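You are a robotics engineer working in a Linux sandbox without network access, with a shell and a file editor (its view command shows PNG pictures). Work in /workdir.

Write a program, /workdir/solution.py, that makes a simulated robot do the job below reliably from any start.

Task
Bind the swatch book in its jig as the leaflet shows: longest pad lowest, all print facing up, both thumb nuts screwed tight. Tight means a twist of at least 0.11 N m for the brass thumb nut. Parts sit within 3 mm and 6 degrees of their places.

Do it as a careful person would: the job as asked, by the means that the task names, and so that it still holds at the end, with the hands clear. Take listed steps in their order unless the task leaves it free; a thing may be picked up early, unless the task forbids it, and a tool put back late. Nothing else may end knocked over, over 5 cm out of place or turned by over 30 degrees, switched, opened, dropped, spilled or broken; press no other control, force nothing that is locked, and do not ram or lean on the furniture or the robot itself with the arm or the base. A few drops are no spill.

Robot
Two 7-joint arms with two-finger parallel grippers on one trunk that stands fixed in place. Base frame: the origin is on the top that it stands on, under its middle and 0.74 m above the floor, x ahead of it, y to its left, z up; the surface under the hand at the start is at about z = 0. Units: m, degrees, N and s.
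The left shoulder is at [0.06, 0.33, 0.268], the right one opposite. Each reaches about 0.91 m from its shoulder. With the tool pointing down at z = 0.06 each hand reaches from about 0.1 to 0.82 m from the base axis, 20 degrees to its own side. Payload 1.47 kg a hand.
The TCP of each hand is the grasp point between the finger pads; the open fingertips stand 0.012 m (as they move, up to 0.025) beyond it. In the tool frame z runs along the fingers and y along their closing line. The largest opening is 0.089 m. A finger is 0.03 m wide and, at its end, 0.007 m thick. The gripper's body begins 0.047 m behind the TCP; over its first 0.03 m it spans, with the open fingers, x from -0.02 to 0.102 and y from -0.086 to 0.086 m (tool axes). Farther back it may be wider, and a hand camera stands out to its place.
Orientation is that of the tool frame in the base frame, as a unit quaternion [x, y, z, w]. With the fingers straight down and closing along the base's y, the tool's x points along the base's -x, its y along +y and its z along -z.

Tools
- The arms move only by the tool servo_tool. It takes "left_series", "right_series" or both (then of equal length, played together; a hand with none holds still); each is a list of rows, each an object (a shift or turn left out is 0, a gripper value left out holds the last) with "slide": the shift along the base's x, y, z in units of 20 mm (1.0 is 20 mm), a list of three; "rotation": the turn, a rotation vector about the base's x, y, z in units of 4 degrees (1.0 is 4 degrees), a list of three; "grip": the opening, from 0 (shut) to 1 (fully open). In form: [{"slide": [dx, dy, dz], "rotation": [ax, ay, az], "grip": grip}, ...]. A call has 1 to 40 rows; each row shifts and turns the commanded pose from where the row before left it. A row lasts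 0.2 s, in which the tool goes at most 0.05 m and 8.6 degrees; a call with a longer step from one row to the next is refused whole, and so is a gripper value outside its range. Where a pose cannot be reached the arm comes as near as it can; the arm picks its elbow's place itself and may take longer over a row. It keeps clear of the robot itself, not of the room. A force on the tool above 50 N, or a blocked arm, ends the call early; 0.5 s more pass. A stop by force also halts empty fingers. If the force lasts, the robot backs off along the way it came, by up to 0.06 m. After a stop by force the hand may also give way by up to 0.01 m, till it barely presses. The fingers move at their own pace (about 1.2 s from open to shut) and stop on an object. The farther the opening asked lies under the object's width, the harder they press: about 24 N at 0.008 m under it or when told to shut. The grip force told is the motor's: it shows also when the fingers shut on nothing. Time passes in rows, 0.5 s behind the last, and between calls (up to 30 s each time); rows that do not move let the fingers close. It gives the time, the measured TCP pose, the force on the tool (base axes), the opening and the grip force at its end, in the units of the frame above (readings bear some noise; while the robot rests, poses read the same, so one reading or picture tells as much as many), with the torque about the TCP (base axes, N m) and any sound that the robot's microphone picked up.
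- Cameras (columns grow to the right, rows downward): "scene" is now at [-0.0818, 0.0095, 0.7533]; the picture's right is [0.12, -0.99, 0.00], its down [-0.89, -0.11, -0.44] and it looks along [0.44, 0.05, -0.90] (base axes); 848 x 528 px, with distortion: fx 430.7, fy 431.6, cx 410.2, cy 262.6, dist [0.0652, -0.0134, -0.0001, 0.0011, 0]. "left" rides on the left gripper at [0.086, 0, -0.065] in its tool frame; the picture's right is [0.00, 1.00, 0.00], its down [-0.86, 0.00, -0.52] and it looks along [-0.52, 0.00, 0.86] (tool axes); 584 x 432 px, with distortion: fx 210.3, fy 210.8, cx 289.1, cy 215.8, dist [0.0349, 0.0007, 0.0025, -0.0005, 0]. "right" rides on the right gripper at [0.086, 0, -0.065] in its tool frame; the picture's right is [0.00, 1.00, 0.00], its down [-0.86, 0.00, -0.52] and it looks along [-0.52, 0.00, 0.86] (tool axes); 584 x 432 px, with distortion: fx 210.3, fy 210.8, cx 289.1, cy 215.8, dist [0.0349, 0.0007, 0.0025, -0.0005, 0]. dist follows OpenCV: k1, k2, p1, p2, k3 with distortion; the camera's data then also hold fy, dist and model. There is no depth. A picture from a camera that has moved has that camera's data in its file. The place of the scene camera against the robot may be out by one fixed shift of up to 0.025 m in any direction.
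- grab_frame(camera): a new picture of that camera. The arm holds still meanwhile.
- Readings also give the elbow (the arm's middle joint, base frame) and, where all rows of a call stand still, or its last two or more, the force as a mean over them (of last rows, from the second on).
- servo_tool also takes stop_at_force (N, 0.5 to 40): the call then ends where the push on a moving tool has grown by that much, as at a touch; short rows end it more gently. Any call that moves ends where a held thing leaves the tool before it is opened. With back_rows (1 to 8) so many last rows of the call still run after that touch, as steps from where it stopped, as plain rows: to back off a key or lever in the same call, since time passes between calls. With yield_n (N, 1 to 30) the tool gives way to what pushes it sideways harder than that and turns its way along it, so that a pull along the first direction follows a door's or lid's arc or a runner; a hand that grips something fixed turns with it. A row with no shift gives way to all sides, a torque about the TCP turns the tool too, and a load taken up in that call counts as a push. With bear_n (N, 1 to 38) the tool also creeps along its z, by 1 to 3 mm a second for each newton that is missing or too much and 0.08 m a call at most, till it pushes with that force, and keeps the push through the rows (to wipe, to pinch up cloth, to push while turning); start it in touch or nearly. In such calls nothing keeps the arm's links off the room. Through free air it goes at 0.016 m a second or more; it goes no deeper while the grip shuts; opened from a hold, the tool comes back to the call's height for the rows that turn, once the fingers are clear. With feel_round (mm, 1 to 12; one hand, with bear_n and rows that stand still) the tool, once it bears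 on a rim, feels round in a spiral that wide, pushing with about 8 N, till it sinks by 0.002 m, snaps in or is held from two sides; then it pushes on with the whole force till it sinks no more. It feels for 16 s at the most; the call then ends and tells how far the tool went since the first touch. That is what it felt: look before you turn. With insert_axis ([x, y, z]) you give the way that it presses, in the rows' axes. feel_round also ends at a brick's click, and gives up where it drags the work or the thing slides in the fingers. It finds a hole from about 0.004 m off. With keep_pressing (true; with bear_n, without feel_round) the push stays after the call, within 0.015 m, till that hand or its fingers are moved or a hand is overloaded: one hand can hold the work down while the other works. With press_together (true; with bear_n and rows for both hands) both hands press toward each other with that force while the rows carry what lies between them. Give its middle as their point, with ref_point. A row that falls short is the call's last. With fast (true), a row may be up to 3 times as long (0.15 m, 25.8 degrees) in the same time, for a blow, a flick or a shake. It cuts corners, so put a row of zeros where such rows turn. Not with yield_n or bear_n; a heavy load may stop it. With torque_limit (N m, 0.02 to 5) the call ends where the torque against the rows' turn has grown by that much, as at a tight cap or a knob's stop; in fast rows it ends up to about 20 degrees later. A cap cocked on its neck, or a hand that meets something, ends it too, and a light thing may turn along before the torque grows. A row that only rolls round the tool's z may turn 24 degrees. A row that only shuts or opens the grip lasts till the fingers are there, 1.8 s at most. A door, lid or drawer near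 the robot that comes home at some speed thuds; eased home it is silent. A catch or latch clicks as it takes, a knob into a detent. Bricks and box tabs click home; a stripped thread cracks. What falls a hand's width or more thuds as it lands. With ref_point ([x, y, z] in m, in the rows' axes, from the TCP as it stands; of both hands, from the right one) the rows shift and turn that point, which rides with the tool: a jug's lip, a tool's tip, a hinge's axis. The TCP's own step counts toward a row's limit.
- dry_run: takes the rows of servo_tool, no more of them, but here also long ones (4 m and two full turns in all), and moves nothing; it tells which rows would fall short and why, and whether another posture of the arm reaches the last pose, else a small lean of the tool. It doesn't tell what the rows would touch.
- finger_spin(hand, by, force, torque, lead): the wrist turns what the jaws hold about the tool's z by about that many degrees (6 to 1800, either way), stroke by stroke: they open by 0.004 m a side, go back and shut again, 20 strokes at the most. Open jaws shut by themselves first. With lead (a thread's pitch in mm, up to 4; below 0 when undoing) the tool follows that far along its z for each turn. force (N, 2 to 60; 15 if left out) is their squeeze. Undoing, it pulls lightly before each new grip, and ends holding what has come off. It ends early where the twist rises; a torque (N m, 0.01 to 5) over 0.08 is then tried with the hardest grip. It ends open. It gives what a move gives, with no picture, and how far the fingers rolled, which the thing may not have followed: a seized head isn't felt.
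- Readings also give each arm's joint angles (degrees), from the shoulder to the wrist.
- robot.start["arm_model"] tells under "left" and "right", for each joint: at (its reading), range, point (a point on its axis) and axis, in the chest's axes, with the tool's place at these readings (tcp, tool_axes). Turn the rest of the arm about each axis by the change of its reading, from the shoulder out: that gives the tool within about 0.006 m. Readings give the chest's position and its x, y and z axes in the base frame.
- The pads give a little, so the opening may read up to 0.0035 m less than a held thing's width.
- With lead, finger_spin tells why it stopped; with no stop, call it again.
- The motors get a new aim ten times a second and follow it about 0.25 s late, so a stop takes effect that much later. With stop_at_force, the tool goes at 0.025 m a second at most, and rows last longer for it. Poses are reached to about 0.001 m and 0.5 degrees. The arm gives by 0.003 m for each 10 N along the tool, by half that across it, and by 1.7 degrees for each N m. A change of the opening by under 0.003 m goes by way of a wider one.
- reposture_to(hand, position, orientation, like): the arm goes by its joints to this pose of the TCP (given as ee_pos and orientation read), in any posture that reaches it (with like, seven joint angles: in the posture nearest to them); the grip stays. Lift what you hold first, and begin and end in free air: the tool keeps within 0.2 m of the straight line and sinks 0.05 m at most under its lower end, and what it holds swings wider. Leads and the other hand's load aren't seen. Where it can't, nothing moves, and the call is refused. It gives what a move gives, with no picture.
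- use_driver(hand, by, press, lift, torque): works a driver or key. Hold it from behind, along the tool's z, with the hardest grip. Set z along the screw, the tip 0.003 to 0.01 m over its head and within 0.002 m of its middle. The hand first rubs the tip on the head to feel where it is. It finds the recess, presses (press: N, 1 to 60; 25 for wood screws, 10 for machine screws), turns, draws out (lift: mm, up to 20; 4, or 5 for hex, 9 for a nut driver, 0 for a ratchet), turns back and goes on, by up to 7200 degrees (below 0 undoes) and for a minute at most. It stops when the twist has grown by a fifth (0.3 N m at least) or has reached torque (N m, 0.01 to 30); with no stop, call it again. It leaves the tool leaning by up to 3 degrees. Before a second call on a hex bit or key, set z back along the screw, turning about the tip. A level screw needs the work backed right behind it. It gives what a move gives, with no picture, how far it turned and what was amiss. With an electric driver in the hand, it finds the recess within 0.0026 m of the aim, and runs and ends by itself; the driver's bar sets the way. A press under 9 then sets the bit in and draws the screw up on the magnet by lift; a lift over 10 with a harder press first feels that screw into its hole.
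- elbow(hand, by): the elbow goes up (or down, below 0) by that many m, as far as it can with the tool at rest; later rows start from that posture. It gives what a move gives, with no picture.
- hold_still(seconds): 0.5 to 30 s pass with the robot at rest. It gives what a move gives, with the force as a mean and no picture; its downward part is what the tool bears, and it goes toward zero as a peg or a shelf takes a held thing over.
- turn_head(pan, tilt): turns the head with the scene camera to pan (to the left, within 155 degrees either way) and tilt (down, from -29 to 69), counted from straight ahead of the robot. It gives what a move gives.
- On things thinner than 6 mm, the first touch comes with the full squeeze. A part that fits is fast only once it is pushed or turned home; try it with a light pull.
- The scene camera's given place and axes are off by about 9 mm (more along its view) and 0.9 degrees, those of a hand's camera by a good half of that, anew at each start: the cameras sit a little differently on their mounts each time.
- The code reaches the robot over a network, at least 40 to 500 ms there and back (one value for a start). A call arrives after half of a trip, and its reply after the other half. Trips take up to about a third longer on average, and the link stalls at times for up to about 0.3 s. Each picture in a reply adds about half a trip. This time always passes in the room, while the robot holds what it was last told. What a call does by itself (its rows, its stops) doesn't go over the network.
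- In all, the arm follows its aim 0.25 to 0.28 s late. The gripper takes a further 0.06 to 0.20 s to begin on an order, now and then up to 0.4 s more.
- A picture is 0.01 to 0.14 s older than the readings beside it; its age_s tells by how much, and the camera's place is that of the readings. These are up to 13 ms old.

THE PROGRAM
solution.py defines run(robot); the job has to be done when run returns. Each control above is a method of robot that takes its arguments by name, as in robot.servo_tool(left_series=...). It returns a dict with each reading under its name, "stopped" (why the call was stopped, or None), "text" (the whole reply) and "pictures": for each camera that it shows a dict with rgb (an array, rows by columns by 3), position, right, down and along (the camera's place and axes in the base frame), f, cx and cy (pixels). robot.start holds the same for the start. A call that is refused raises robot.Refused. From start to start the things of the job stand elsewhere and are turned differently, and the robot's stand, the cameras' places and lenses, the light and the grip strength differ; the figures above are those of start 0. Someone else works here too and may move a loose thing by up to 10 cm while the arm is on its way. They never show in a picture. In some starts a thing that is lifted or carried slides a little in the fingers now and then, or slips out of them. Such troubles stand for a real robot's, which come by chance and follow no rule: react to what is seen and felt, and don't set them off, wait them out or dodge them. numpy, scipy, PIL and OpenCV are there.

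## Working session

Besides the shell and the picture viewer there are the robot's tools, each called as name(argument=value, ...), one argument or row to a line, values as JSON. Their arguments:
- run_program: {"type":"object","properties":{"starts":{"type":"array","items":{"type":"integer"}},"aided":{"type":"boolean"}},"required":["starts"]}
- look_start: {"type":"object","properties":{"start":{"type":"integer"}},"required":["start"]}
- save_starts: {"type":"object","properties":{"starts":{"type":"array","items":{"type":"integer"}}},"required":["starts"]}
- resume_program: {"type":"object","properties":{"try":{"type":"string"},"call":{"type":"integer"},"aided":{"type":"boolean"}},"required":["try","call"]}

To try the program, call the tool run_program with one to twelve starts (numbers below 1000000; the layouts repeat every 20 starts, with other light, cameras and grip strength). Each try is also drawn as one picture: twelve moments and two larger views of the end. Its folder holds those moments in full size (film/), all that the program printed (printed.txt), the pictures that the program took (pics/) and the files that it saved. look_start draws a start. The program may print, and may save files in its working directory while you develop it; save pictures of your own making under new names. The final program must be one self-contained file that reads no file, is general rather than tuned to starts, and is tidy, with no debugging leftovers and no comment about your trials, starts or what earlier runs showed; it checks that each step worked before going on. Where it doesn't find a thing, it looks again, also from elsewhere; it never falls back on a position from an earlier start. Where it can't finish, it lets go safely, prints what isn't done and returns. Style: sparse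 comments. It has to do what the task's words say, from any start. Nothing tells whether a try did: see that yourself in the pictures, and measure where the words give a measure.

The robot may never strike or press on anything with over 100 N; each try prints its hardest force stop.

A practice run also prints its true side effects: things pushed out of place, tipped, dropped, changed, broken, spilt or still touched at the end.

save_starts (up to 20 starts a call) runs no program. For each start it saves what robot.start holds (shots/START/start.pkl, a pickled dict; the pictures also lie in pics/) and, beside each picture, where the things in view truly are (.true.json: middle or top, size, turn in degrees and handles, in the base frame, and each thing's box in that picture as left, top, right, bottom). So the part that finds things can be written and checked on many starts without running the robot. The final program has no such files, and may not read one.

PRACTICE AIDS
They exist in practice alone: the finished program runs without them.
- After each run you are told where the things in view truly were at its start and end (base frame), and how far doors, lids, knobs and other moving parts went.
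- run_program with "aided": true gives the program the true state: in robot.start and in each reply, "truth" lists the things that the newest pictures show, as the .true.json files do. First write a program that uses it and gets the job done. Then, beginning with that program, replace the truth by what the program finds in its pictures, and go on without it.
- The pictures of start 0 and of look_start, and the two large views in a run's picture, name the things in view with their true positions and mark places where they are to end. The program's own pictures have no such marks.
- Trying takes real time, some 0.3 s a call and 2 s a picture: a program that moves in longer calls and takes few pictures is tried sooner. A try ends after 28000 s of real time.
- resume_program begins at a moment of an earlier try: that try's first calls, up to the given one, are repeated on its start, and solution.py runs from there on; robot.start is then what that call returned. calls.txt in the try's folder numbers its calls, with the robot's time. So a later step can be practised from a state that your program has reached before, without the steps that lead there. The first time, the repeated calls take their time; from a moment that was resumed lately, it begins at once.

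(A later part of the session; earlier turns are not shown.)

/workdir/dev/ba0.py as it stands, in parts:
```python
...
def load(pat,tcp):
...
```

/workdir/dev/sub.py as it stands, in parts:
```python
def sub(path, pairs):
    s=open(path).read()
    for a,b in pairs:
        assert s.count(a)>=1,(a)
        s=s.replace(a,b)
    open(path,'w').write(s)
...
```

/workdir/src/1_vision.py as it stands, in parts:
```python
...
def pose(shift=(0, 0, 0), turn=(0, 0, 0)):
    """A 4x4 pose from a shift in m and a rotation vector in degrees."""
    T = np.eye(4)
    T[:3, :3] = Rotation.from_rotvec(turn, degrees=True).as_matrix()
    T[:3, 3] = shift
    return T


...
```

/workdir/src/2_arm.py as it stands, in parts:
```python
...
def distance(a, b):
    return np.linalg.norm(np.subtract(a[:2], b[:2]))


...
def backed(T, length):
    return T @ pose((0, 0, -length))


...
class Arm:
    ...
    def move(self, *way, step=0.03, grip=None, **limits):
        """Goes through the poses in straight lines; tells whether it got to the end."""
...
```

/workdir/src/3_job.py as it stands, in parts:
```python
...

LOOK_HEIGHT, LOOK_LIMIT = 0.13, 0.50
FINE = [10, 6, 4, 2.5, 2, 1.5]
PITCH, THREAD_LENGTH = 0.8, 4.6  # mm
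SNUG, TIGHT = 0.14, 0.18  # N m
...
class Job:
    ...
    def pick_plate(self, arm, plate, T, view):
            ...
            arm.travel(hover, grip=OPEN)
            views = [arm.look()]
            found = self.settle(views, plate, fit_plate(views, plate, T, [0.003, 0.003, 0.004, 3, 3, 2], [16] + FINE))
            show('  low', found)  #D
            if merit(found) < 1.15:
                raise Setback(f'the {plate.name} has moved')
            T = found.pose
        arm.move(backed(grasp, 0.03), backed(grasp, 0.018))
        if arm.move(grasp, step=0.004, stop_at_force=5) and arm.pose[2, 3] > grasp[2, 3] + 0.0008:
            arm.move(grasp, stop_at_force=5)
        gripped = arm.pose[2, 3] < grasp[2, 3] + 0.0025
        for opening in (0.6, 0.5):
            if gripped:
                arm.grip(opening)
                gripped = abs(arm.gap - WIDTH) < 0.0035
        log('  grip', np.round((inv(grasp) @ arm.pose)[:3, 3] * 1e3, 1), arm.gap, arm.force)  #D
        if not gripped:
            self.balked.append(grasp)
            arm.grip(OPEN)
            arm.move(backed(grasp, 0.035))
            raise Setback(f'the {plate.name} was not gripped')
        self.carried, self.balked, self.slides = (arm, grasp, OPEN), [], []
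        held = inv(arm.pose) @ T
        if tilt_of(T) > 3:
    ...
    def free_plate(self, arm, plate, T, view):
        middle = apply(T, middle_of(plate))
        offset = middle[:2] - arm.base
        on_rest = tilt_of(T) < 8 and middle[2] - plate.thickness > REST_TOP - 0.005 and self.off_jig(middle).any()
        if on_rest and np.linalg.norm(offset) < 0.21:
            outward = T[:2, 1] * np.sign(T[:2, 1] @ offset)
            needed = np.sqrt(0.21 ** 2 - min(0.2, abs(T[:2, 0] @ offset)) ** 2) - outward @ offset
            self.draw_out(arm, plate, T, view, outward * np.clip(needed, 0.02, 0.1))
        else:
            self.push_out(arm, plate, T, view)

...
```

View /workdir/runs/037_start23/film.png

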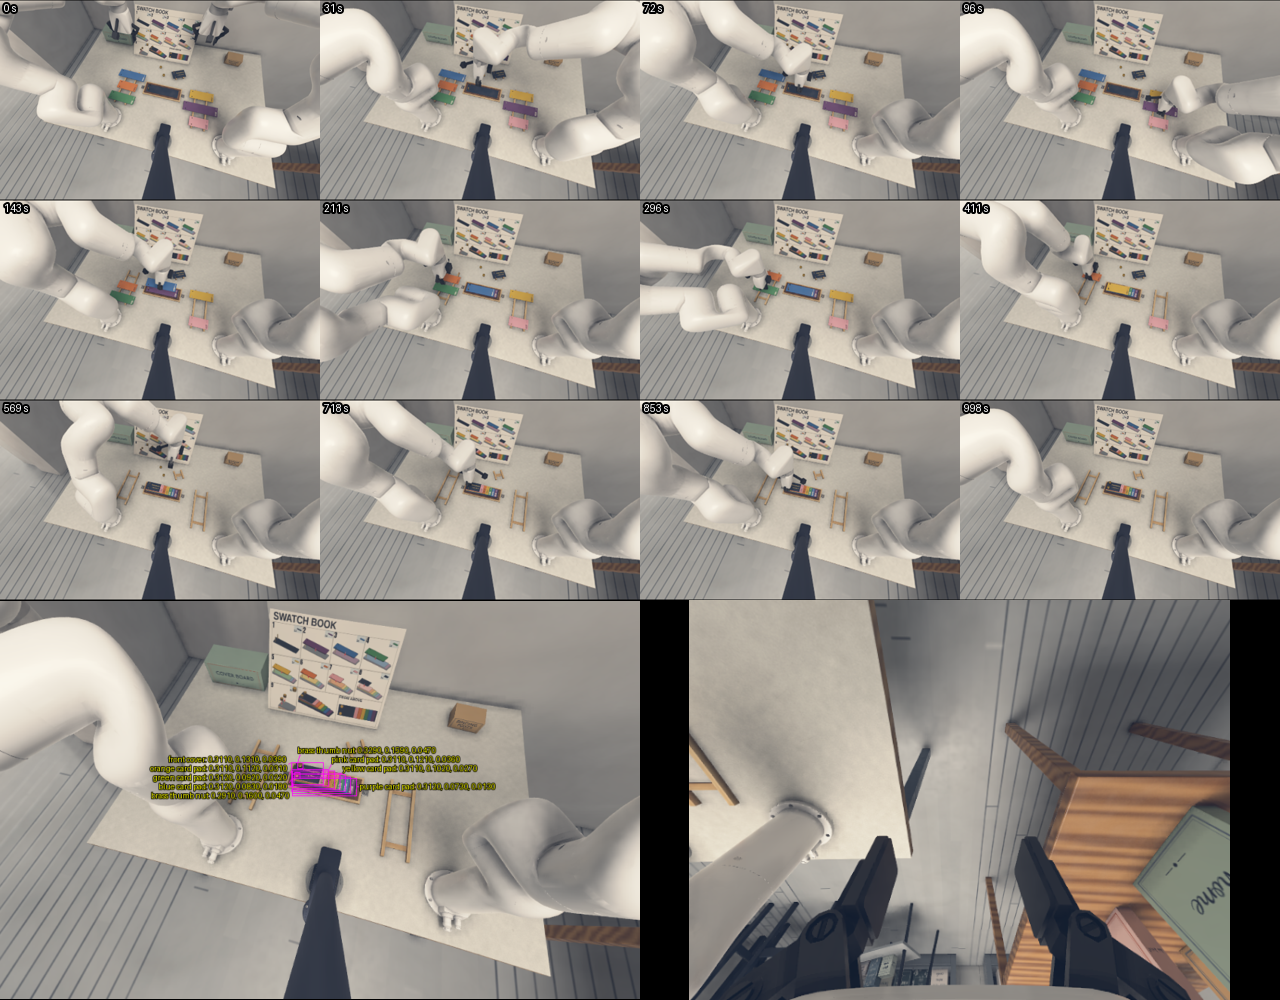

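```bash
cd /workdir; grep -H -A0 "  slide " runs/0[12]*/log.txt runs/037*/log.txt | grep -v nut | awk -F: '{print $1, $2}' | sed 's/runs.//; s/.log.txt//' | tail -60; ls runs | wc -l; ls shots | head -30; ls shots/0
```

```text
-- 
023_start9   slide green pad [0.038 0.187 0.006] [-0.11  0.  ]
-- 
023_start9   slide green pad [0.038 0.187 0.006] [-0.11  0.  ]
-- 
023_start9   slide green pad [0.038 0.187 0.007] [-0.11  0.  ]
-- 
023_start9   slide green pad [0.039 0.187 0.008] [-0.11  0.  ]
-- 
023_start9   slide green pad [0.038 0.187 0.006] [-0.11  0.  ]
-- 
025_start15   slide pink pad [ 0.171 -0.24   0.018] [0.065 0.025]
-- 
025_start17   slide pink pad [ 0.195 -0.288  0.019] [ 0.072 -0.009]
-- 
-- 
-- 
-- 
-- 
029_start13   slide front cover [ 0.365 -0.111  0.019] [0.046 0.039]
-- 
029_start3   slide orange pad [0.285 0.306 0.017] [ 0.072 -0.003]
-- 
029_start3   slide green pad [0.195 0.31  0.016] [ 0.074 -0.003]
-- 
029_start7   slide green pad [0.255 0.042 0.017] [-0.056  0.021]
-- 
029_start7   slide green pad [0.253 0.037 0.016] [-0.056  0.021]
-- 
029_start7   slide green pad [0.251 0.04  0.013] [-0.06  0.  ]
-- 
029_start7   slide green pad [0.218 0.034 0.005] [-0.023  0.009]
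-- 
029_start7   slide green pad [0.202 0.04  0.009] [-0.013 -0.022]
-- 
029_start7   slide pink pad [ 0.185 -0.266  0.014] [ 0.081 -0.025]
-- 
037_start20   slide pink pad [ 0.157 -0.244  0.016] [0.08  0.027]
-- 
037_start21   slide orange pad [0.282 0.284 0.017] [ 0.071 -0.011]
-- 
037_start21   slide green pad [0.192 0.297 0.016] [ 0.073 -0.011]
-- 
037_start21   slide pink pad [ 0.206 -0.299  0.016] [ 0.063 -0.011]
-- 
037_start23   slide orange pad [0.287 0.305 0.017] [ 0.07  -0.003]
-- 
037_start23   slide green pad [0.197 0.31  0.016] [ 0.072 -0.004]
-- 
037_start23   slide orange pad [0.348 0.303 0.017] [ 0.023 -0.001]
-- 
037_start23   slide green pad [0.264 0.307 0.016] [ 0.02  -0.001]
-- 
037_start24   slide orange pad [0.286 0.324 0.017] [ 0.062 -0.033]
-- 
037_start24   slide green pad [0.206 0.366 0.017] [ 0.064 -0.034]
-- 
037_start25   slide orange pad [0.285 0.352 0.017] [0.07  0.014]
-- 
037_start25   slide green pad [0.197 0.334 0.016] [0.072 0.015]
65
0
1
10
11
12
13
14
15
16
17
18
19
2
3
4
5
6
7
8
9
pics
start.pkl
```

```bash
cd /workdir; python3 - <<'E'
import json,glob,numpy as np
for s in range(20):
    things={}
    for f in glob.glob(f'shots/{s}/pics/*.true.json'):
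        d=json.load(open(f))
        L=d if isinstance(d,list) else d.get('things',d)
        for t in L:
            p=t.get('middle') or t.get('top')
            things[(t['name'],tuple(np.round(p[:2],2)))]=p
    out=[]
    for (n,_),p in things.items():
        if 'pad' in n or 'front cover' in n:
            r=min(np.hypot(p[0]-0.06,p[1]-0.33),np.hypot(p[0]-0.06,p[1]+0.33))
            if r<0.235: out.append(f"{n.split()[0]} ({p[0]:.3f},{p[1]:.3f}) r={r:.3f}")
    print(s,out)
E
```

```text
Traceback (most recent call last):
  File "<stdin>", line 9, in <module>
TypeError: 'NoneType' object is not subscriptable
```

```bash
cd /workdir; python3 - <<'E'
import json,glob,numpy as np
d=json.load(open(glob.glob('shots/0/pics/*scene*.true.json')[0]))
print(json.dumps(d)[:900])
E
for r in 037_start21 037_start24 037_start25 037_start20; do echo == $r; grep -E "slide|dragged|dry|SHORT|SETBACK|  grip" runs/$r/log.txt | cut -c1-170; done
```

```text
{"time_s": 0.0, "things": [{"name": "purple card pad", "centre": [0.244, -0.213, 0.014], "size": [0.204, 0.058, 0.004], "yaw": -71.0, "tilt": 0, "foot_top_z": [0.012, 0.017], "box": [498, 263, 617, 314]}, {"name": "blue card pad", "centre": [0.421, 0.391, 0.014], "size": [0.185, 0.058, 0.004], "yaw": -99.0, "tilt": 0, "foot_top_z": [0.012, 0.017], "box": [209, 153, 305, 198]}, {"name": "green card pad", "centre": [0.244, 0.421, 0.014], "size": [0.166, 0.058, 0.004], "yaw": -99.0, "tilt": 0, "foot_top_z": [0.012, 0.017], "box": [251, 244, 264, 259]}, {"name": "yellow card pad", "centre": [0.329, -0.184, 0.014], "size": [0.147, 0.058, 0.004], "yaw": -71.0, "tilt": 0, "foot_top_z": [0.012, 0.017], "box": [498, 225, 583, 266]}, {"name": "orange card pad", "centre": [0.332, 0.406, 0.014], "size": [0.128, 0.058, 0.004], "yaw": -99.0,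 "tilt": 0, "foot_top_z": [0.012, 0.017], "box": [211, 191, 2
== 037_start21
  grip [-0.5  0.1 -0.1] 0.0581 [-0.3 -0.3  0.2]
  grip [ 1.4  0.6 -0.2] 0.0582 [-1.2  0.1  1. ]
    dry left [0.19  0.298 0.028] 81 left hand would fall short: row 3, 4, 5 (row 3: the arm would meet the robot's body; short by 0.02 m and 0.0 degrees; no clear posture
    dry left [0.189 0.286 0.028] 81 left hand would fall short: row 3, 4, 5 (row 3: the arm would meet the robot's body; short by 0.016 m and 1.0 degrees; no clear postur
    dry left [0.192 0.31  0.028] 81 left hand would fall short: row 3, 4, 5 (row 3: the arm would meet the robot's body; short by 0.021 m and 0.0 degrees; no clear postur
  slide orange pad [0.282 0.284 0.017] [ 0.071 -0.011]
  dragged 0 [ 0.07  -0.012 -0.002] [0.5 0.  3.4]
    dry left [0.192 0.297 0.032] 81 left hand would fall short: row 3, 4, 5 (row 3: the arm would meet the robot's body; short by 0.016 m and 0.0 degrees; no clear postur
    dry left [0.19  0.285 0.032] 81 left hand would fall short: row 3, 4, 5 (row 3: the arm would meet the robot's body; short by 0.012 m and 0.0 degrees; no clear postur
    dry left [0.194 0.309 0.032] 81 left hand would fall short: row 3, 4, 5 (row 3: the arm would meet the robot's body; short by 0.02 m and 1.0 degrees; no clear posture
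  slide green pad [0.192 0.297 0.016] [ 0.073 -0.011]
    dry left [0.265 0.286 0.041] 81 left hand would fall short: row 2, 3 (row 2: joint 2, 4 at its end (1 is at the shoulder); short by 0.02 m and 0.0 degrees; another po
  dragged 25 [ 0.073 -0.009  0.001] [-0.2  0.3  6.8]
  grip [ 2.1  0.1 -0.2] 0.0579 [ 0.  -0.2 -0.4]
  grip [ 0.3 -0.1  1. ] 0.0579 [ 0.3 -0.5  0.9]
  grip [ 0.   1.1 -0.5] 0.0578 [0.  0.6 1.1]
    dry right [ 0.206 -0.299  0.032] 80 right hand would fall short: row 3, 4 (row 3: joint 2, 4 at its end (1 is at the shoulder); short by 0.023 m and 0.0 degrees; no c
    dry right [ 0.208 -0.288  0.032] 80 right hand would fall short: row 3, 4 (row 3: joint 2, 4 at its end (1 is at the shoulder); short by 0.012 m and 0.0 degrees; anot
    dry right [ 0.204 -0.311  0.032] 80 right hand would fall short: row 3, 4, 5 (row 3: the arm would meet the robot's body; short by 0.004 m and 0.0 degrees; no clear p
  slide pink pad [ 0.206 -0.299  0.016] [ 0.063 -0.011]
    dry right [ 0.269 -0.31   0.041] 80 right hand would fall short: row 2, 3 (row 2: joint 2, 4 at its end (1 is at the shoulder); short by 0.008 m and 0.0 degrees; anot
  dragged 25 [ 0.065 -0.011  0.001] [-1.3  0.5  3.4]
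  grip [-0.4 -0.6  0.1] 0.0579 [-1.1  0.3  0.7]
  grip [-1.4  0.9 -0.1] 0.0581 [-0.1 -0.7  0. ]
== 037_start24
  grip [-0.5  0.7  0.3] 0.058 [-0.3 -0.4 -0.1]
  grip [-0.  1. -0.] 0.0578 [ 0.   0.1 -0.2]
    dry left [0.206 0.366 0.032] 62 left hand would fall short: row 3, 4 (row 3: joint 2, 4 at its end (1 is at the shoulder); short by 0.017 m and 0.0 degrees; another p
    dry left [0.2   0.356 0.032] 62 left hand would fall short: row 4, 5 (row 4: joint 2, 4 at its end (1 is at the shoulder); short by 0.028 m and 0.0 degrees; another p
    dry left [0.211 0.377 0.032] 62 left hand would fall short: row 4 (row 4: joint 2, 4 at its end (1 is at the shoulder); short by 0.036 m and 0.0 degrees; another post
  slide orange pad [0.286 0.324 0.017] [ 0.062 -0.033]
  dragged 0 [ 0.063 -0.034 -0.001] [-1.2  0.7  3.9]
    dry left [0.206 0.366 0.032] 62 left hand would fall short: row 5, 6 (row 5: joint 2, 4 at its end (1 is at the shoulder); short by 0.017 m and 0.0 degrees; another p
    dry left [0.212 0.377 0.032] 62 left hand would fall short: row 6 (row 6: joint 2, 4 at its end (1 is at the shoulder); short by 0.036 m and 0.0 degrees; another post
    dry left [0.2   0.356 0.032] 62 left hand would fall short: row 5, 6 (row 5: joint 2, 4 at its end (1 is at the shoulder); short by 0.028 m and 0.0 degrees; another p
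  slide green pad [0.206 0.366 0.017] [ 0.064 -0.034]
    dry left [0.27  0.332 0.041] 62 left hand would fall short: row 3 (row 3: joint 2, 4 at its end (1 is at the shoulder); short by 0.041 m and 0.0 degrees; another post
  dragged 25 [ 0.066 -0.034  0.001] [-2.   3.   7.6]
  grip [ 0.   0.8 -0.5] 0.0577 [0.  0.  0.7]
  grip [ 0.1  0.3 -0.5] 0.058 [ 0.2 -0.5 -0.1]
  grip [ 0.3  0.7 -0.4] 0.058 [0.  0.1 0. ]
  grip [-0.5 -0.  -0.2] 0.0578 [ 0.   0.1 -0.6]
  grip [ 0.4  0.3 -0.2] 0.058 [0.6 1.  0.4]
== 037_start25
  grip [-1.2  0.4  0.3] 0.0582 [ 0.   0.1 -0.1]
  grip [-0.2  0.1  0.7] 0.058 [-0.5  0.2  1. ]
    dry left [0.196 0.334 0.032] 102 left hand would fall short: row 3, 4, 5 (row 3: the arm would meet the robot's body; short by 0.014 m and 0.0 degrees; no clear postu
    dry left [0.194 0.345 0.032] 102 left hand would fall short: row 3, 4, 5 (row 3: the arm would meet the robot's body; short by 0.019 m and 1.0 degrees; no clear postu
    dry left [0.199 0.322 0.032] 102 left hand would fall short: row 3, 4, 5 (row 3: the arm would meet the robot's body; short by 0.007 m and 0.0 degrees; no clear postu
  slide orange pad [0.285 0.352 0.017] [0.07  0.014]
  dragged 0 [ 0.071  0.012 -0.003] [-2.5  0.8  4.8]
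    dry left [0.197 0.334 0.032] 102 left hand would fall short: row 3, 4, 5 (row 3: the arm would meet the robot's body; short by 0.015 m and 1.0 degrees; no clear postu
    dry left [0.199 0.322 0.032] 102 left hand would fall short: row 3, 4, 5 (row 3: the arm would meet the robot's body; short by 0.008 m and 0.0 degrees; no clear postu
    dry left [0.194 0.346 0.032] 102 left hand would fall short: row 3, 4, 5 (row 3: the arm would meet the robot's body; short by 0.021 m and 1.0 degrees; no clear postu
  slide green pad [0.197 0.334 0.016] [0.072 0.015]
    dry left [0.269 0.349 0.041] 102 left hand would fall short: row 2, 3 (row 2: joint 2, 4 at its end (1 is at the shoulder); short by 0.017 m and 0.0 degrees; another 
  dragged 25 [ 0.073  0.014 -0.001] [0.1 0.2 0.3]
  grip [-0.  -0.2 -0.6] 0.0581 [ 0.7 -0.3  0.9]
  grip [-0.6  1.7 -0.9] 0.0579 [0.6 0.2 0.1]
  grip [ 0.4 -1.1  1.3] 0.0579 [0.7 0.7 0. ]
  grip [-0.7 -0.  -0.6] 0.0578 [-1.  -0.2 -0.2]
  grip [-0.7 -0.4  1.2] 0.0581 [-0.2 -0.2  0.9]
== 037_start20
    SHORT right [0.296 0.058 0.15 ] [ 0.0018 -0.0072  0.0008] [23.1, 2.1, 35.1, 128.5, -1.7, 49.7, -31.3]
  grip [ 0.7 -0.   0. ] 0.058 [ 0.5 -0.5  0.8]
  grip [ 0.3 -0.5 -0.5] 0.0581 [-0.4 -0.1  1.2]
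SETBACK the blue pad slipped out of the fingers
  grip [-1.7 -0.1  0.2] 0.0582 [-0.1  0.2  0.3]
SETBACK the blue pad slipped out of the fingers
  grip [-1.1 -0.2  0.3] 0.0581 [-0.6  0.1  0.7]
SETBACK the blue pad slipped out of the fingers
  grip [ 0.1 -0.   0. ] 0.0581 [1.2 0.6 1.3]
  grip [ 0.2 -1.  -0.4] 0.0579 [-0.1  0.8 -0.2]
SETBACK the green pad slipped out of the fingers
  grip [-0.1  1.  -1. ] 0.058 [0.7 0.1 0.5]
  grip [ 0.1  0.4 -0.4] 0.0582 [-0.7 -0.1 -0.5]
SETBACK the yellow pad slipped out of the fingers
  grip [ 0.5  0.3 -0.7] 0.0581 [-0.1 -0.5  0.8]
  grip [-0.6  0.9 -0.9] 0.058 [ 0.3 -0.3  0. ]
    dry right [ 0.157 -0.244  0.032] 108 right hand would fall short: row 3, 4, 5 (row 3: joint 2, 4 at its end (1 is at the shoulder); short by 0.01 m and 1.0 degrees; n
    dry right [ 0.161 -0.256  0.032] 108 right hand would fall short: row 3, 4, 5 (row 3: the arm would meet the robot's body; short by 0.019 m and 1.0 degrees; no clear 
    dry right [ 0.153 -0.233  0.032] 108 right hand would fall short: row 3, 4, 5 (row 3: joint 2, 4 at its end (1 is at the shoulder); short by 0.005 m and 0.0 degrees; 
  slide pink pad [ 0.157 -0.244  0.016] [0.08  0.027]
    dry right [ 0.237 -0.217  0.041] 108 right hand would fall short: row 2, 3, 4 (row 2: joint 2, 4 at its end (1 is at the shoulder); short by 0.028 m and 0.0 degrees; 
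  dragged 25 [0.081 0.027 0.002] [-1.7  0.7  5. ]
  grip [ 1.1  0.3 -0.3] 0.0579 [-0.2  0.3  0.8]
  grip [ 0.5 -0.1 -0.5] 0.0581 [ 0.3  0.  -0.6]
```

```bash
cd /workdir; cat -n src/1_vision.py; cat build.sh; cat dev/sub.py
```

```text
     1	"""Binds the swatch book: six pads and the front cover go on the posts, then both thumb nuts are screwed tight."""
     2	from collections import namedtuple
     3	from functools import cached_property
     4	from itertools import combinations, product
     5	
     6	import cv2
     7	import numpy as np
     8	from numpy.linalg import inv
     9	from scipy.spatial.transform import Rotation
    10	
    11	# A plate's frame lies on its top face midway between the holes; x points to the near end.
    12	Plate = namedtuple('Plate', 'name length thickness hue saturation')
    13	PLATES = [
    14	    Plate('purple pad', 0.204, 0.0045, 270, 0.34),
    15	    Plate('blue pad', 0.185, 0.0045, 215, 0.56),
    16	    Plate('green pad', 0.166, 0.0045, 151, 0.38),
    17	    Plate('yellow pad', 0.147, 0.0045, 42, 0.56),
    18	    Plate('orange pad', 0.128, 0.0045, 19, 0.56),
    19	    Plate('pink pad', 0.109, 0.0045, 340, 0.24),
    20	    Plate('front cover', 0.090, 0.003, 219, 0.35),
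    21	]
    22	BACK_COVER = Plate('back cover', 0.210, 0.003, 219, 0.35)
    23	WIDTH, HOLE_INSET, HOLE_SIDE, HOLE_RADIUS = 0.058, 0.016, 0.019, 0.0032
    24	REST_TOP, BACK_COVER_TOP, POST_LENGTH = 0.012, 0.011, 0.037
    25	POST_TIP = [(0.0025, -0.007), (0.0025, -0.0008), (0.0017, 0.0)]
    26	NUT_HEIGHT, NUT_WIDTH = 0.013, 0.0165
    27	# A nut's frame lies in its middle; z points to its closed top.
    28	NUT_PROFILE = [(0.0082, -0.0065), (0.0082, 0.0057), (0.0074, 0.0065)]
    29	
    30	
    31	def pose(shift=(0, 0, 0), turn=(0, 0, 0)):
    32	    """A 4x4 pose from a shift in m and a rotation vector in degrees."""
    33	    T = np.eye(4)
    34	    T[:3, :3] = Rotation.from_rotvec(turn, degrees=True).as_matrix()
    35	    T[:3, 3] = shift
    36	    return T
    37	
    38	
    39	def level(x, y, z, yaw):
    40	    return pose((x, y, z), (0, 0, yaw))
    41	
    42	
    43	def apply(T, points):
    44	    return np.asarray(points, float) @ T[:3, :3].T + T[:3, 3]
    45	
    46	
    47	def turn_of(T):
    48	    return Rotation.from_matrix(T[:3, :3]).as_rotvec(degrees=True)
    49	
    50	
    51	def bearing(vector):
    52	    return np.degrees(np.arctan2(vector[1], vector[0]))
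    53	
    54	
    55	def yaw_of(T):
    56	    return bearing(T[:, 0])
    57	
    58	
    59	def tilt_of(T):
    60	    return np.degrees(np.arccos(min(1.0, abs(T[2, 2]))))
    61	
    62	
    63	def wrap(angle):
    64	    return (angle + 180) % 360 - 180
    65	
    66	
    67	def heading(angle):
    68	    return np.array([np.cos(np.radians(angle)), np.sin(np.radians(angle))])
    69	
    70	
    71	def ramp(value, low, high):
    72	    return np.clip((value - low) / (high - low), 0, 1)
    73	
    74	
    75	def middle_of(plate):
    76	    return np.array([HOLE_INSET - plate.length / 2, 0, 0])
    77	
    78	
    79	def corners_of(plate):
    80	    tail = HOLE_INSET - plate.length
    81	    return np.array([[x, y * WIDTH / 2, 0] for x, y in ((HOLE_INSET, -1), (HOLE_INSET, 1), (tail, 1), (tail, -1))])
    82	
    83	
    84	def sample(image, pixels):
    85	    pixels = pixels.astype(np.float32)
    86	    return cv2.remap(image, pixels[..., 0], pixels[..., 1], cv2.INTER_LINEAR, borderMode=cv2.BORDER_REPLICATE)
    87	
    88	
    89	class View:
    90	    """A picture and its camera; mount is the camera's true pose against the one that the robot gives."""
    91	
    92	    def __init__(self, picture, mount=np.eye(4)):
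    93	        self.rgb = picture['rgb']
    94	        self.clear = np.ones(self.rgb.shape[:2], np.uint8)
    95	        self.size = np.array(self.rgb.shape[1::-1])
    96	        self.given = pose(picture['position'])
    97	        u, _, vt = np.linalg.svd(np.array([picture['right'], picture['down'], picture['along']], float).T)
    98	        self.given[:3, :3] = u @ vt
    99	        self.camera = self.given @ mount
   100	        self.focal = np.array([picture['f'], picture.get('fy', picture['f'])])
   101	        self.centre = np.array([picture['cx'], picture['cy']])
   102	        self.dist = np.array(picture.get('dist', np.zeros(5)), float)
   103	        self.likenesses = {}
   104	
   105	    def project(self, points):
   106	        c = (np.asarray(points) - self.camera[:3, 3]) @ self.camera[:3, :3]
   107	        x, y = (np.clip(c[..., i] / np.maximum(c[..., 2], 1e-3), -1.7, 1.7) for i in (0, 1))
   108	        k1, k2, p1, p2, k3 = self.dist
   109	        r2 = x * x + y * y
   110	        gain = 1 + r2 * (k1 + r2 * (k2 + r2 * k3))
   111	        bent = np.stack([x * gain + 2 * p1 * x * y + p2 * (r2 + 2 * x * x),
   112	                         y * gain + p1 * (r2 + 2 * y * y) + 2 * p2 * x * y], -1)
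   113	        return bent * self.focal + self.centre
   114	
   115	    def straighten(self, pixels):
   116	        bent = (np.asarray(pixels, float).reshape(-1, 1, 2) - self.centre) / self.focal
   117	        return cv2.undistortPoints(bent, np.eye(3), self.dist).reshape(-1, 2)
   118	
   119	    def on_plane(self, pixels, z):
   120	        xy = self.straighten(pixels)
   121	        rays = np.c_[xy, np.ones(len(xy))] @ self.camera[:3, :3].T
   122	        return self.camera[:3, 3] + rays * ((z - self.camera[2, 3]) / np.minimum(rays[:, 2], -1e-3))[:, None]
   123	
   124	    def shows(self, pixels, margin=4):
   125	        return np.all((pixels > margin) & (pixels < self.size - 1 - margin), axis=-1)
   126	
   127	    def hide(self, solid):
   128	        cv2.fillConvexPoly(self.clear, cv2.convexHull(self.project(solid).round().astype(np.int32)), 0)
   129	
   130	    @cached_property
   131	    def colour(self):
   132	        """The picture scaled so that the table is white."""
   133	        image = cv2.GaussianBlur(self.rgb.astype(np.float32), (0, 0), 0.6)
   134	        some = image[::4, ::4].reshape(-1, 3)
   135	        some = some[some.mean(1) >= np.percentile(some.mean(1), 55)]
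   136	        white = np.ones(3)
   137	        for limit in (0.22, 0.1, 0.06):
   138	            ratio = some / white + 1e-6
   139	            tint = np.ptp(ratio, axis=1) / ratio.mean(1)
   140	            white = np.median(some[tint <= max(limit, np.percentile(tint, 20))], axis=0)
   141	        return (image / np.maximum(white, 1)).astype(np.float32)
   142	
   143	    @cached_property
   144	    def hsv(self):
   145	        return cv2.split(cv2.cvtColor(self.colour, cv2.COLOR_RGB2HSV))
   146	
   147	    @cached_property
   148	    def gold(self):
   149	        return self.colour[..., :2].mean(2, keepdims=True) - self.colour[..., 2:]
   150	
   151	    @cached_property
   152	    def brass(self):
   153	        hue, saturation, _ = self.hsv
   154	        return (ramp(abs(wrap(hue - 41)), 22, 12) * ramp(saturation, 0.12, 0.36)).astype(np.float32)
   155	
   156	    def likeness(self, plate):
   157	        """How much each pixel has the plate's colour, from 0 to 1."""
   158	        if plate not in self.likenesses:
   159	            hue, saturation, value = self.hsv
   160	            like = ramp(abs(wrap(hue - plate.hue)), 20, 9) * ramp(saturation / plate.saturation, 0.5, 0.8)
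   161	            if 'cover' in plate.name:
   162	                like *= ramp(saturation, 0.54, 0.46) * ramp(value, 0.75, 0.65)
   163	            elif 'blue' in plate.name:
   164	                like *= ramp(saturation, 0.36, 0.48)
   165	            self.likenesses[plate] = like.astype(np.float32)
   166	        return self.likenesses[plate]
   167	
   168	
   169	# Points of a model, where their edges lie in the picture, the outward normals there, and whether each was found.
   170	Edges = namedtuple('Edges', 'points pixels normals found group')
   171	
   172	
   173	def trace(view, image, like, pixels, normals, reach, contrast=0.9):
   174	    """The likeliest edge along each normal: sharp, unlike a shadow's, with the thing's colour inside and another outside."""
   175	    steps = np.arange(-reach - 3.5, reach + 3.6, 0.5)
   176	    lines = pixels[:, None] + steps[:, None] * normals[:, None]
   177	    profile = sample(image, lines).reshape(*lines.shape[:2], -1)
   178	    alike = sample(like, lines)
   179	    change = profile[:, 7:-5] - profile[:, 5:-7]
   180	    slope = np.linalg.norm(change, axis=2)
   181	    before, here, after = slope[:, :-2], slope[:, 1:-1], slope[:, 2:]
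   182	    sharp = np.linalg.norm(change[:, 1:-1] - (profile[:, 12:-2] - profile[:, 2:-12]) / 5, axis=2)
   183	    inner, outer, steps = alike[:, 2:-12], alike[:, 12:-2], steps[7:-7]
   184	    score = sharp * ((here >= before) & (here > after) & (here > 0.015)) * (0.1 + inner) * (1 - contrast * outer)
   185	    best = np.arange(len(pixels)), (score / (1 + (steps / (2 * reach)) ** 2)).argmax(1)
   186	    bend = np.minimum(before[best] - 2 * here[best] + after[best], -1e-6)
   187	    offset = steps[best[1]] + np.clip(0.25 * (before[best] - after[best]) / bend, -0.5, 0.5)
   188	    return pixels + offset[:, None] * normals, score[best] > 0
   189	
   190	
   191	def rim_edges(view, T, plate, points, outward, reach, group, contrast=0.9):
   192	    pixels = view.project(apply(T, points))
   193	    along = view.project(apply(T, points + 1e-4 * np.cross(outward, [0, 0, 1]))) - pixels
   194	    normals = along[:, ::-1] * [1, -1] / np.maximum(np.linalg.norm(along, axis=1, keepdims=True), 1e-9)
   195	    normals *= np.sign(((view.project(apply(T, points + 1e-4 * outward)) - pixels) * normals).sum(1))[:, None]
   196	    keep = view.shows(pixels)
   197	    if not keep.any():
   198	        return []
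   199	    image = view.gold if plate == BACK_COVER else view.colour
   200	    measured, found = trace(view, image, view.likeness(plate), pixels[keep], normals[keep], reach, contrast)
   201	    return [Edges(points[keep], measured, normals[keep], found, group)]
   202	
   203	
   204	def plate_edges(view, T, plate, reach, holes=True, fingers=np.inf):
   205	    """The outline and holes of a plate, without what lies between fingers that grip it at that x."""
   206	    eye = apply(inv(T), view.camera[:3, 3])
   207	    corners = corners_of(plate)
   208	    edges = []
   209	    for a, b, group in zip(corners, np.roll(corners, -1, 0), ('head', 'side', 'tail', 'side')):
   210	        if group == 'tail' and 'pad' in plate.name:  # the print runs too close to that edge
   211	            continue
   212	        outward = np.cross(b - a, [0, 0, 1]) / np.linalg.norm(b - a)
   213	        points = a + np.linspace(0.04, 0.96, 30 if group == 'side' else 18)[:, None] * (b - a)
   214	        if group == 'side':
   215	            points = points[abs(points[:, 0] - fingers) > 0.017]
   216	        if (eye - a) @ outward > 0 and plate != BACK_COVER:
   217	            points[:, 2] -= plate.thickness
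   218	        contrast = 0.5 if 'cover' in plate.name else 0.9
   219	        edges += rim_edges(view, T, plate, points, np.tile(outward, (len(points), 1)), reach, group, contrast)
   220	    if holes and reach <= 2.5:
   221	        ring = np.array([[*heading(a), 0] for a in range(0, 360, 18)])
   222	        points = np.vstack([[0, side * HOLE_SIDE, 0] + HOLE_RADIUS * ring for side in (-1, 1)])
   223	        edges += rim_edges(view, T, plate, points, -np.vstack([ring, ring]), min(reach, 1.5), 'holes', 0.0)
   224	    return edges
   225	
   226	
   227	def rings(profile):
   228	    return np.array([[*(radius * heading(a)), z] for radius, z in profile for a in range(0, 360, 12)])
   229	
   230	
   231	def brass_edges(view, T, solid, reach, group, whole=False):
   232	    """The silhouette of a convex brass piece, without its foot unless the whole is asked for."""
   233	    flat = view.project(apply(T, solid))
   234	    if not view.shows(flat).all():
   235	        return []
   236	    hull = cv2.convexHull(flat.astype(np.float32), returnPoints=False).ravel()
   237	    foot = (solid[:, 2] == solid[:, 2].min()) & (not whole)
   238	    points, normals = [], []
   239	    for i, j in zip(hull, np.roll(hull, -1)):
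   240	        length = np.linalg.norm(flat[j] - flat[i])
   241	        if length < 0.05 or foot[i] and foot[j]:
   242	            continue
   243	        normal = (flat[j] - flat[i])[::-1] * [1, -1] / length
   244	        count = max(1, int(length / 1.5))
   245	        for share in (np.arange(count) + 0.5) / count:
   246	            points.append(solid[i] + share * (solid[j] - solid[i]))
   247	            normals.append(normal * np.sign(normal @ (flat[i] - flat.mean(0))))
   248	    if not points:
   249	        return []
   250	    points, normals = np.array(points), np.array(normals)
   251	    measured, found = trace(view, view.gold, view.brass, view.project(apply(T, points)), normals, reach)
   252	    return [Edges(points, measured, normals, found, group)]
   253	
   254	
   255	def post_edges(view, T, reach, top=(0, 0, 0)):
   256	    return brass_edges(view, T, rings(POST_TIP) + top, reach, 'posts')
   257	
   258	
   259	def both_posts_edges(view, T, reach):
   260	    return [edges for side in (-1, 1) for edges in post_edges(view, T, reach, [0, side * HOLE_SIDE, POST_LENGTH])]
   261	
   262	
   263	def jig_edges(view, T, reach):
   264	    return plate_edges(view, T, BACK_COVER, reach, holes=False) + (both_posts_edges(view, T, reach) if reach <= 4 else [])
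   265	
   266	
   267	def nut_edges(view, T, reach):
   268	    return brass_edges(view, T, rings(NUT_PROFILE), reach, 'nut')
   269	
   270	
   271	def whole_nut_edges(view, T, reach):
   272	    return brass_edges(view, T, rings(NUT_PROFILE), reach, 'nut', whole=True)
   273	
   274	
   275	# support: for each group of edges, the share that lies where the fitted model has it.
   276	Fit = namedtuple('Fit', 'pose support mount')
   277	
   278	
   279	def fit(views, edges_of, start, slack, reaches, calibrate=False):
   280	    """Moves a model from start, by about slack (m, degrees; own axes), till its edges meet those in the views."""
   281	    mount = inv(views[0].given) @ views[0].camera
   282	    sigma = np.r_[slack, 0.4, 0.4, 0.006, 0.006, 0.01, [1.0] * 3][:14 if calibrate else 8]
   283	    x = np.zeros(len(sigma))
   284	
   285	    def unpack(x):
   286	        v = x * sigma
   287	        moved = mount @ pose(v[8:11], v[11:14]) if calibrate else mount
   288	        for view in views:
   289	            view.camera = view.given @ moved
   290	        return start @ pose(v[:3], v[3:6]), v[6:8], moved
   291	
   292	    def misses(x, traced):
   293	        T, swell, _ = unpack(x)
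   294	        return np.concatenate([((view.project(apply(T, e.points)) - e.pixels) * e.normals).sum(1)
   295	                               + swell[int(e.group in ('posts', 'holes'))] for view, e in traced])
   296	
   297	    for reach in reaches:
   298	        T = unpack(x)[0]
   299	        traced = [(view, e) for view in views for e in edges_of(view, T, reach)]
   300	        if not traced:
   301	            return Fit(start, {}, unpack(0 * x)[2])
   302	        found = np.concatenate([e.found for _, e in traced])
   303	        for scale in (0.6, 0.3, 0.2, 0.2):
   304	            miss = misses(x, traced)
   305	            slopes = np.array([misses(x + step, traced) - miss for step in np.eye(len(x)) * 1e-3]).T / 1e-3
   306	            weights = found / (1 + (miss / (scale * reach)) ** 2) / max(0.8, 0.4 * reach) ** 2
   307	            x = x - np.linalg.solve(slopes.T * weights @ slopes + np.eye(len(x)), slopes.T @ (weights * miss) + x)
   308	    good = found & (abs(misses(x, traced)) < 0.8)
   309	    groups = np.concatenate([[e.group] * len(e.points) for _, e in traced])
   310	    T, _, moved = unpack(x)
   311	    return Fit(T, {str(g): float(good[groups == g].mean()) for g in np.unique(groups)}, moved)
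   312	
   313	
   314	def outlines(view, mask, z):
   315	    """The outlines of a mask's patches, laid on the plane at height z, each with its pixels."""
   316	    contours, _ = cv2.findContours(mask.astype(np.uint8), cv2.RETR_EXTERNAL, cv2.CHAIN_APPROX_NONE)
   317	    for contour in contours:
   318	        if len(contour) >= 8:
   319	            xy = view.on_plane(contour, z)[:, :2]
   320	            if np.abs(xy).max() < 0.85:
   321	                yield xy.astype(np.float32), contour
   322	
   323	
   324	# score: 1 for a whole thing of the right size, less for a piece of one.
   325	Sighting = namedtuple('Sighting', 'score xy yaw outline', defaults=[0.0, None])
   326	
   327	
   328	def trimmed(mask):
   329	    """The mask, and the mask without the spurs that wider and wider brushes do not get into."""
   330	    mask = cv2.morphologyEx(mask, cv2.MORPH_OPEN, np.ones((3, 3)))
   331	    cv2.drawContours(mask, cv2.findContours(mask, cv2.RETR_EXTERNAL, cv2.CHAIN_APPROX_SIMPLE)[0], -1, 1, -1)
   332	    disc = lambda radius: cv2.getStructuringElement(cv2.MORPH_ELLIPSE, (2 * radius + 1,) * 2)
   333	    return [mask & cv2.dilate(cv2.erode(mask, disc(radius)), disc(7 * radius // 4)) for radius in (0, 4, 10)]
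   334	
   335	
   336	def sight_plates(view, plate, z):
   337	    sightings = []
   338	    for mask in trimmed((view.likeness(plate) > 0.5) * view.clear):
   339	        for xy, contour in outlines(view, mask, z):
   340	            centre, (length, width), yaw = cv2.minAreaRect(xy)
   341	            if length < width:
   342	                length, width, yaw = width, length, yaw + 90
   343	            area = cv2.contourArea(xy)
   344	            if area > 0.12 * plate.length * WIDTH and length < 1.5 * plate.length and width < 2 * WIDTH:
   345	                misfit = abs(length / plate.length - 1) + abs(width / WIDTH - 1) / 2 + (1 - area / (length * width))
   346	                pictured = ramp(centre[0], 0.52, 0.6)
   347	                sightings.append(Sighting((1 - 0.6 * pictured) / (1 + 2 * misfit), np.array(centre), yaw, contour))
   348	    sightings.sort(key=lambda s: -s.score)
   349	    return [s for i, s in enumerate(sightings) if all(np.hypot(*(s.xy - other.xy)) > 0.025 for other in sightings[:i])]
   350	
   351	
   352	def poses_from_corners(view, plate, outline):
   353	    """The poses, face up, that would give a plate the four corners of this outline."""
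   354	    hull = cv2.convexHull(outline, clockwise=True)
   355	    corners = next(found for found in (cv2.approxPolyDP(hull, slack, True) for slack in range(2, 999)) if len(found) <= 4)
   356	    poses = []
   357	    for first in range(4) if len(corners) == 4 else ():
   358	        seen = np.roll(view.straighten(corners), first, 0)
   359	        solved, turn, shift = cv2.solvePnP(corners_of(plate), seen, np.eye(3), None, flags=cv2.SOLVEPNP_IPPE)
   360	        if solved and np.isfinite(turn).all():
   361	            T = view.camera @ pose(shift.ravel(), np.degrees(turn.ravel()))
   362	            miss = np.abs(view.straighten(view.project(apply(T, corners_of(plate)))) - seen).max()
   363	            if T[2, 2] > 0.4 and -0.04 < T[2, 3] < 0.12 and miss < 0.06:
   364	                poses.append(T)
   365	    return poses
   366	
   367	
   368	def sight_nuts(view):
   369	    """Brass patches of a nut's size; the higher limits of saturation part a nut from wood beside it."""
   370	    _, saturation, _ = view.hsv
   371	    sightings = []
   372	    for limit in (0.0, 0.45, 0.55):
   373	        mask = ((view.brass > 0.7) & (saturation > limit)).astype(np.uint8)
   374	        mask = cv2.morphologyEx(mask, cv2.MORPH_CLOSE, np.ones((3, 3)))
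   375	        mask = cv2.morphologyEx(mask, cv2.MORPH_OPEN, np.ones((3, 3))) if limit else mask
   376	        for xy, contour in outlines(view, mask, NUT_HEIGHT / 2):
   377	            centre, sides, _ = cv2.minAreaRect(xy)
   378	            if 0.008 < min(sides) < 0.028 and max(sides) < 0.04 and all(np.hypot(*(s.xy - centre)) > 0.008 for s in sightings):
   379	                depth = np.percentile(saturation[cv2.drawContours(np.zeros_like(mask), [contour], 0, 1, -1) > 0], 85)
   380	                score = min(1.0, depth / 0.5) / (1 + 3 * abs(min(sides) / NUT_WIDTH - 1))
   381	                sightings += [Sighting(score, np.array(centre), 0.0, contour)] * bool(depth > 0.36)
   382	    return sorted(sightings, key=lambda s: -s.score)
   383	
   384	
   385	def ray_to(view, seen, heights):
   386	    return view.on_plane(seen.outline.mean(0), heights)
   387	
   388	
   389	def fit_nut(views, middle):
   390	    """The fit of a nut that stands or lies at a place; which end is its top is left open."""
   391	    fits = [fit(views, whole_nut_edges, level(*middle, yaw) @ pose(turn=(0, tilt, 0)),
   392	                [0.003, 0.003, 0.003, 20, 12, 0.01], [6, 4, 4, 2.5, 2, 1.5])
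   393	            for yaw, tilt in ((0, 0), (0, 90), (45, 90), (90, 90), (135, 90))]
   394	    return max(fits, key=lambda found: found.support.get('nut', 0))
   395	
   396	
   397	def top_up(view, T):
   398	    """A nut's pose with z towards its closed top, told by whether the end in sight has the dark hole."""
   399	    T = T if apply(inv(T), view.camera[:3, 3])[2] > 0 else T @ pose(turn=(180, 0, 0))
   400	    near = fit([view], whole_nut_edges, T, [0.002, 0.002, 0.002, 1, 1, 0.01], [4, 2.5, 2, 1.5]).pose
   401	    pixels = view.project(apply(near, rings([(0.001, NUT_HEIGHT / 2), (0.0053, NUT_HEIGHT / 2)]))).reshape(2, -1, 2)
   402	    shades = [sample(image, pixels) for image in (view.hsv[2], view.gold)]
   403	    log('  hole', [round(float(np.median(inner) / np.percentile(outer, 25)), 2) for inner, outer in shades])  #D
   404	    hole = all(np.median(inner) < 0.88 * np.percentile(outer, 25) for inner, outer in shades)
   405	    return T @ pose(turn=(180 * hole, 0, 0))
#!/bin/bash
# build.sh [final|extra.py]
cd /workdir
if [ "$1" = final ]; then cat src/*.py | grep -v '#D$' > solution.py; else cat src/*.py dev/debug.py $1 > solution.py; fi
python3 -c "import solution"
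def sub(path, pairs):
    s=open(path).read()
    for a,b in pairs:
        assert s.count(a)>=1,(a)
        s=s.replace(a,b)
    open(path,'w').write(s)
def between(path, a, b, new):
    s=open(path).read()
    i=s.index(a); j=s.index(b,i) if b else len(s)
    open(path,'w').write(s[:i]+new+s[j:])
```

```bash
cd /workdir; python3 - <<'E'
import json,glob,collections
c=collections.Counter()
for s in range(20):
    for f in glob.glob(f'shots/{s}/pics/*scene*.true.json'):
        for t in json.load(open(f))['things']:
            c[(t['name'],t.get('tilt'))]+=1
print(c)
E
cat runs/02[5-9]*/log.txt runs/037*/log.txt | grep SETBACK | sed -E 's/(purple|blue|green|yellow|orange|pink) pad|front cover/X/' | sort | uniq -c | sort -rn
```

```text
Counter({('brass thumb nut', 0): 40, ('card rest', 0): 36, ('purple card pad', 0): 20, ('blue card pad', 0): 20, ('green card pad', 0): 20, ('yellow card pad', 0): 20, ('orange card pad', 0): 20, ('front cover', 0): 20, ('leaflet', 0): 20, ('cover rest', 0): 20, ('back cover', 0): 20, ('pink card pad', 0): 19, ('cover board carton', 0): 15, ('binding post carton', 0): 1})
     51 SETBACK 
     25 SETBACK the hand met something at the thumb nut
     15 SETBACK the X slipped out of the fingers
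     11 SETBACK the thumb nut slipped out of the fingers
     11 SETBACK the X was not gripped
      9 SETBACK the thumb nut has moved
      3 SETBACK the thumb nut was not gripped
      2 SETBACK the thumb nut was not found
      1 SETBACK there is no place to turn the thumb nut over
      1 SETBACK the X was not found
      1 SETBACK the X sits badly in the fingers
```

```bash
cd /workdir; cp -r src src_v3; python3 - <<'E'
import sys; sys.path.insert(0,'dev')
from sub import *
sub('src/3_job.py', [
("""        if arm.move(grasp, step=0.004, stop_at_force=5) and arm.pose[2, 3] > grasp[2, 3] + 0.0008:
            arm.move(grasp, stop_at_force=5)
        gripped = arm.pose[2, 3] < grasp[2, 3] + 0.0025
""",
"""        arm.move(grasp, step=0.004, stop_at_force=5)
        if not arm.stopped and arm.pose[2, 3] > grasp[2, 3] + 0.0008:
            arm.move(grasp, stop_at_force=5)
        gripped = arm.pose[2, 3] < grasp[2, 3] + 0.0025
        if not gripped and not arm.stopped and distance(grasp[:, 3], arm.base) < NEAREST:
            arm.move(backed(grasp, 0.035))
            return self.free_plate(arm, plate, T, view)
"""),
("""        if on_rest and np.linalg.norm(offset) < 0.21:
""","""        if on_rest and np.linalg.norm(offset) < NEAREST + 0.01:
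"""),
("np.sqrt(0.21 ** 2 - min(0.2,", "np.sqrt(NEAREST ** 2 - min(0.2,"),
("LOOK_HEIGHT, LOOK_LIMIT = 0.13, 0.50\n", "LOOK_HEIGHT, LOOK_LIMIT = 0.13, 0.50\nNEAREST = 0.22  # closer to its base, an arm may run out of elbow travel on its way down\n"),
])
E
cat src/*.py | grep -v '#D$' | awk '{ if (length($0)>120) n++; if (length($0)>130) m++ } END {print n, m, NR}'; cat src/*.py | grep -v '#D$' | awk 'length($0)>120 {print length($0)": "$0}'; python3 -m pyflakes --version; python3 -m black --version; cat dev/debug.py
```

```text
36 8 1430
125:     """The likeliest edge along each normal: sharp, unlike a shadow's, with the thing's colour inside and another outside."""
122:     return plate_edges(view, T, BACK_COVER, reach, holes=False) + (both_posts_edges(view, T, reach) if reach <= 4 else [])
122:     corners = next(found for found in (cv2.approxPolyDP(hull, slack, True) for slack in range(2, 999)) if len(found) <= 4)
127:             if 0.008 < min(sides) < 0.028 and max(sides) < 0.04 and all(np.hypot(*(s.xy - centre)) > 0.008 for s in sightings):
125:         self.note(self.robot.servo_tool(**{self.side + '_series': [{}] * 3}, bear_n=8, feel_round=3, insert_axis=[0, 0, -1]))
125:     """The head's upper edge can be taken for its lower one, so a fit that misses the holes is tried again, further ahead."""
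124:     return grid((HOLE_INSET - plate.length - margin, HOLE_INSET + margin), (-WIDTH / 2 - margin, WIDTH / 2 + margin), 0.003)
121:     spots = [[x, side * y, 0] for side, x, y in product((-1, 1), np.linspace(-0.02, 0.02, 9), np.linspace(near, far, 5))]
121:     """Whether raising the camera's side of the hand brings the nut in it nearer to upright, and low enough to let go."""
125:             arm.unfold(np.clip(bearing(target[:2, 3] - arm.base), -45, 45), 0.33, 0.24, np.clip(arm.roll(target), -160, 160))
123:             if not any(self.calibrate(arm, turned(jig, middle_of(BACK_COVER), (0, 0, turn))) for turn in (0, 180, 3, 183)):
140:         ground = np.max([height * ((x > start) & (x < end) & (abs(y) < half)) for start, end, half, height in (TABS, BOARD, FENCE)], axis=0)
128:             ground += plate.thickness * (abs(x - middle_of(plate)[0]) < plate.length / 2 + 0.002) * (abs(y) < WIDTH / 2 + 0.002)
134:         return np.linalg.norm(error[:2, 3]) < 0.004 and abs(yaw_of(error)) < 5 and error[2, 3] - plate.thickness < POST_LENGTH - 0.003
129:         return self.search(plate.name, lambda view: sight_plates(view, plate, top), lambda seen: self.examine_plate(plate, seen))
125:                     yield [turned(lying(plate, seen.xy, seen.yaw + turn, 0.03), middle_of(plate), tilt) for turn in (0, 180)]
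122:         """Shadows bias a free fit, so one with the plate flat on the table or a rest is preferred where it is as good."""
134:                  if tilt_of(found.pose) < 12 and abs(T[2, 3] - middle[2]) < 0.007 and self.lack(apply(T, face_of(plate, -0.005))) < 0]
121:         return max(flats + [found], key=lambda one: merit(one) + 0.5 * one.support.get('head', 0) - 0.1 * (one is found))
127:         """Slides of a plate, each with a cost that is low if it ends on bare table, in reach and with room for the fingers."""
127:             choices.append((cost + 0.1 + 0.01 * tilt_of(T) + 0.12 * sum(not old[2] for old in self.slides), top, shift, False))
131:                 choices.append((cost + 0.006 * slanting + 2 * distance(edge[:, 3], clear_of_robot(edge[:, 3])), edge, shift, True))
126:         alike = lambda a, b: a[2] == b[2] and abs(a[0] - b[0])[2, 3] < 0.005 and abs(wrap(bearing(a[1]) - bearing(b[1]))) < 25
124:         cost, *slide = min(choices, key=lambda choice: choice[0] + 0.2 * sum(alike(choice[1:], old) for old in self.slides))
124:             grasp = raised(grasp, max(0, self.lack(body) + 0.001, self.lack(fingertips(grasp, WIDTH, 0.066, 0.073)) - GIVE))
126:             crowding = clutter(view, beside(grasp, 0.033, 0.046), plate).mean() * (grasp[2, 3] < finger_length(WIDTH) + 0.008)
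121:             if -0.088 < x < -0.026 and holds and all(distance(grasp[:, 3], other[:, 3]) > 0.02 for other in self.balked):
141:         found = best_of((fit_plate([view], plate, start, [0.006, 0.002, 0.006, 1.5, 6, 1], [24, 16] + FINE, between[0]) for start in starts),
130:             found = fit_plate([arm.look()], plate, arm.pose @ held, [1e-5, 0.002, 0.003, 1.5, 4, 1], [16] + FINE, inv(held)[0, 3])
129:             arm.move(*(spiral(arm.aim, 0.002) if lap else []), raised(touch, -0.003), step=0.003, stop_at_force=12 if lap else 5)
134:         return [seen._replace(score=seen.score * (1 - 0.5 * ramp(seen.xy[0], 0.5, 0.6)) * (1 if self.off_jig(seen.xy).any() else 0.6))
126:                 for seen in sight_nuts(view) if all(distance(ray_to(view, seen, post[2])[0], post) > 0.007 for post in posts)]
123:             body = apply(grasp, [[x, y, -0.04] for x in np.arange(0.02, 0.11, 0.01) for y in np.arange(-0.04, 0.05, 0.01)])
131:             crowding += on_table * (2 * clutter(view, beside(tips, 0.018, 0.03)) + clutter(view, beside(tips, 0.03, 0.046))).mean()
124:         hand = np.array([[*(0.055 * heading(a)), z] for z in (-0.06, -0.1, -0.14, -0.18, -0.22) for a in range(0, 360, 30)])
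144:                 awkward = ramp(abs(distance(wrist, arm.base) - 0.38), 0.13, 0.2) + ramp(max(wrist[0], apply(place, [0.1, 0, 0])[0]), 0.46, 0.52)


np.set_printoptions(suppress=True, linewidth=220)
def log(*a):
    with open('log.txt', 'a') as f: f.write(" ".join(map(str, a)) + "\n")
def brief(F): return ' '.join(f'{k[:2]}{v:.2f}' for k, v in F.support.items())
def show(name, F):
    log(name, np.round(F.pose[:3, 3] * 1e3, 1), np.round(turn_of(inv(level(0, 0, 0, yaw_of(F.pose))) @ F.pose)[:2], 1), round(yaw_of(F.pose), 1), brief(F))
python3.13: No module named pyflakes
python3.13: No module named black
```

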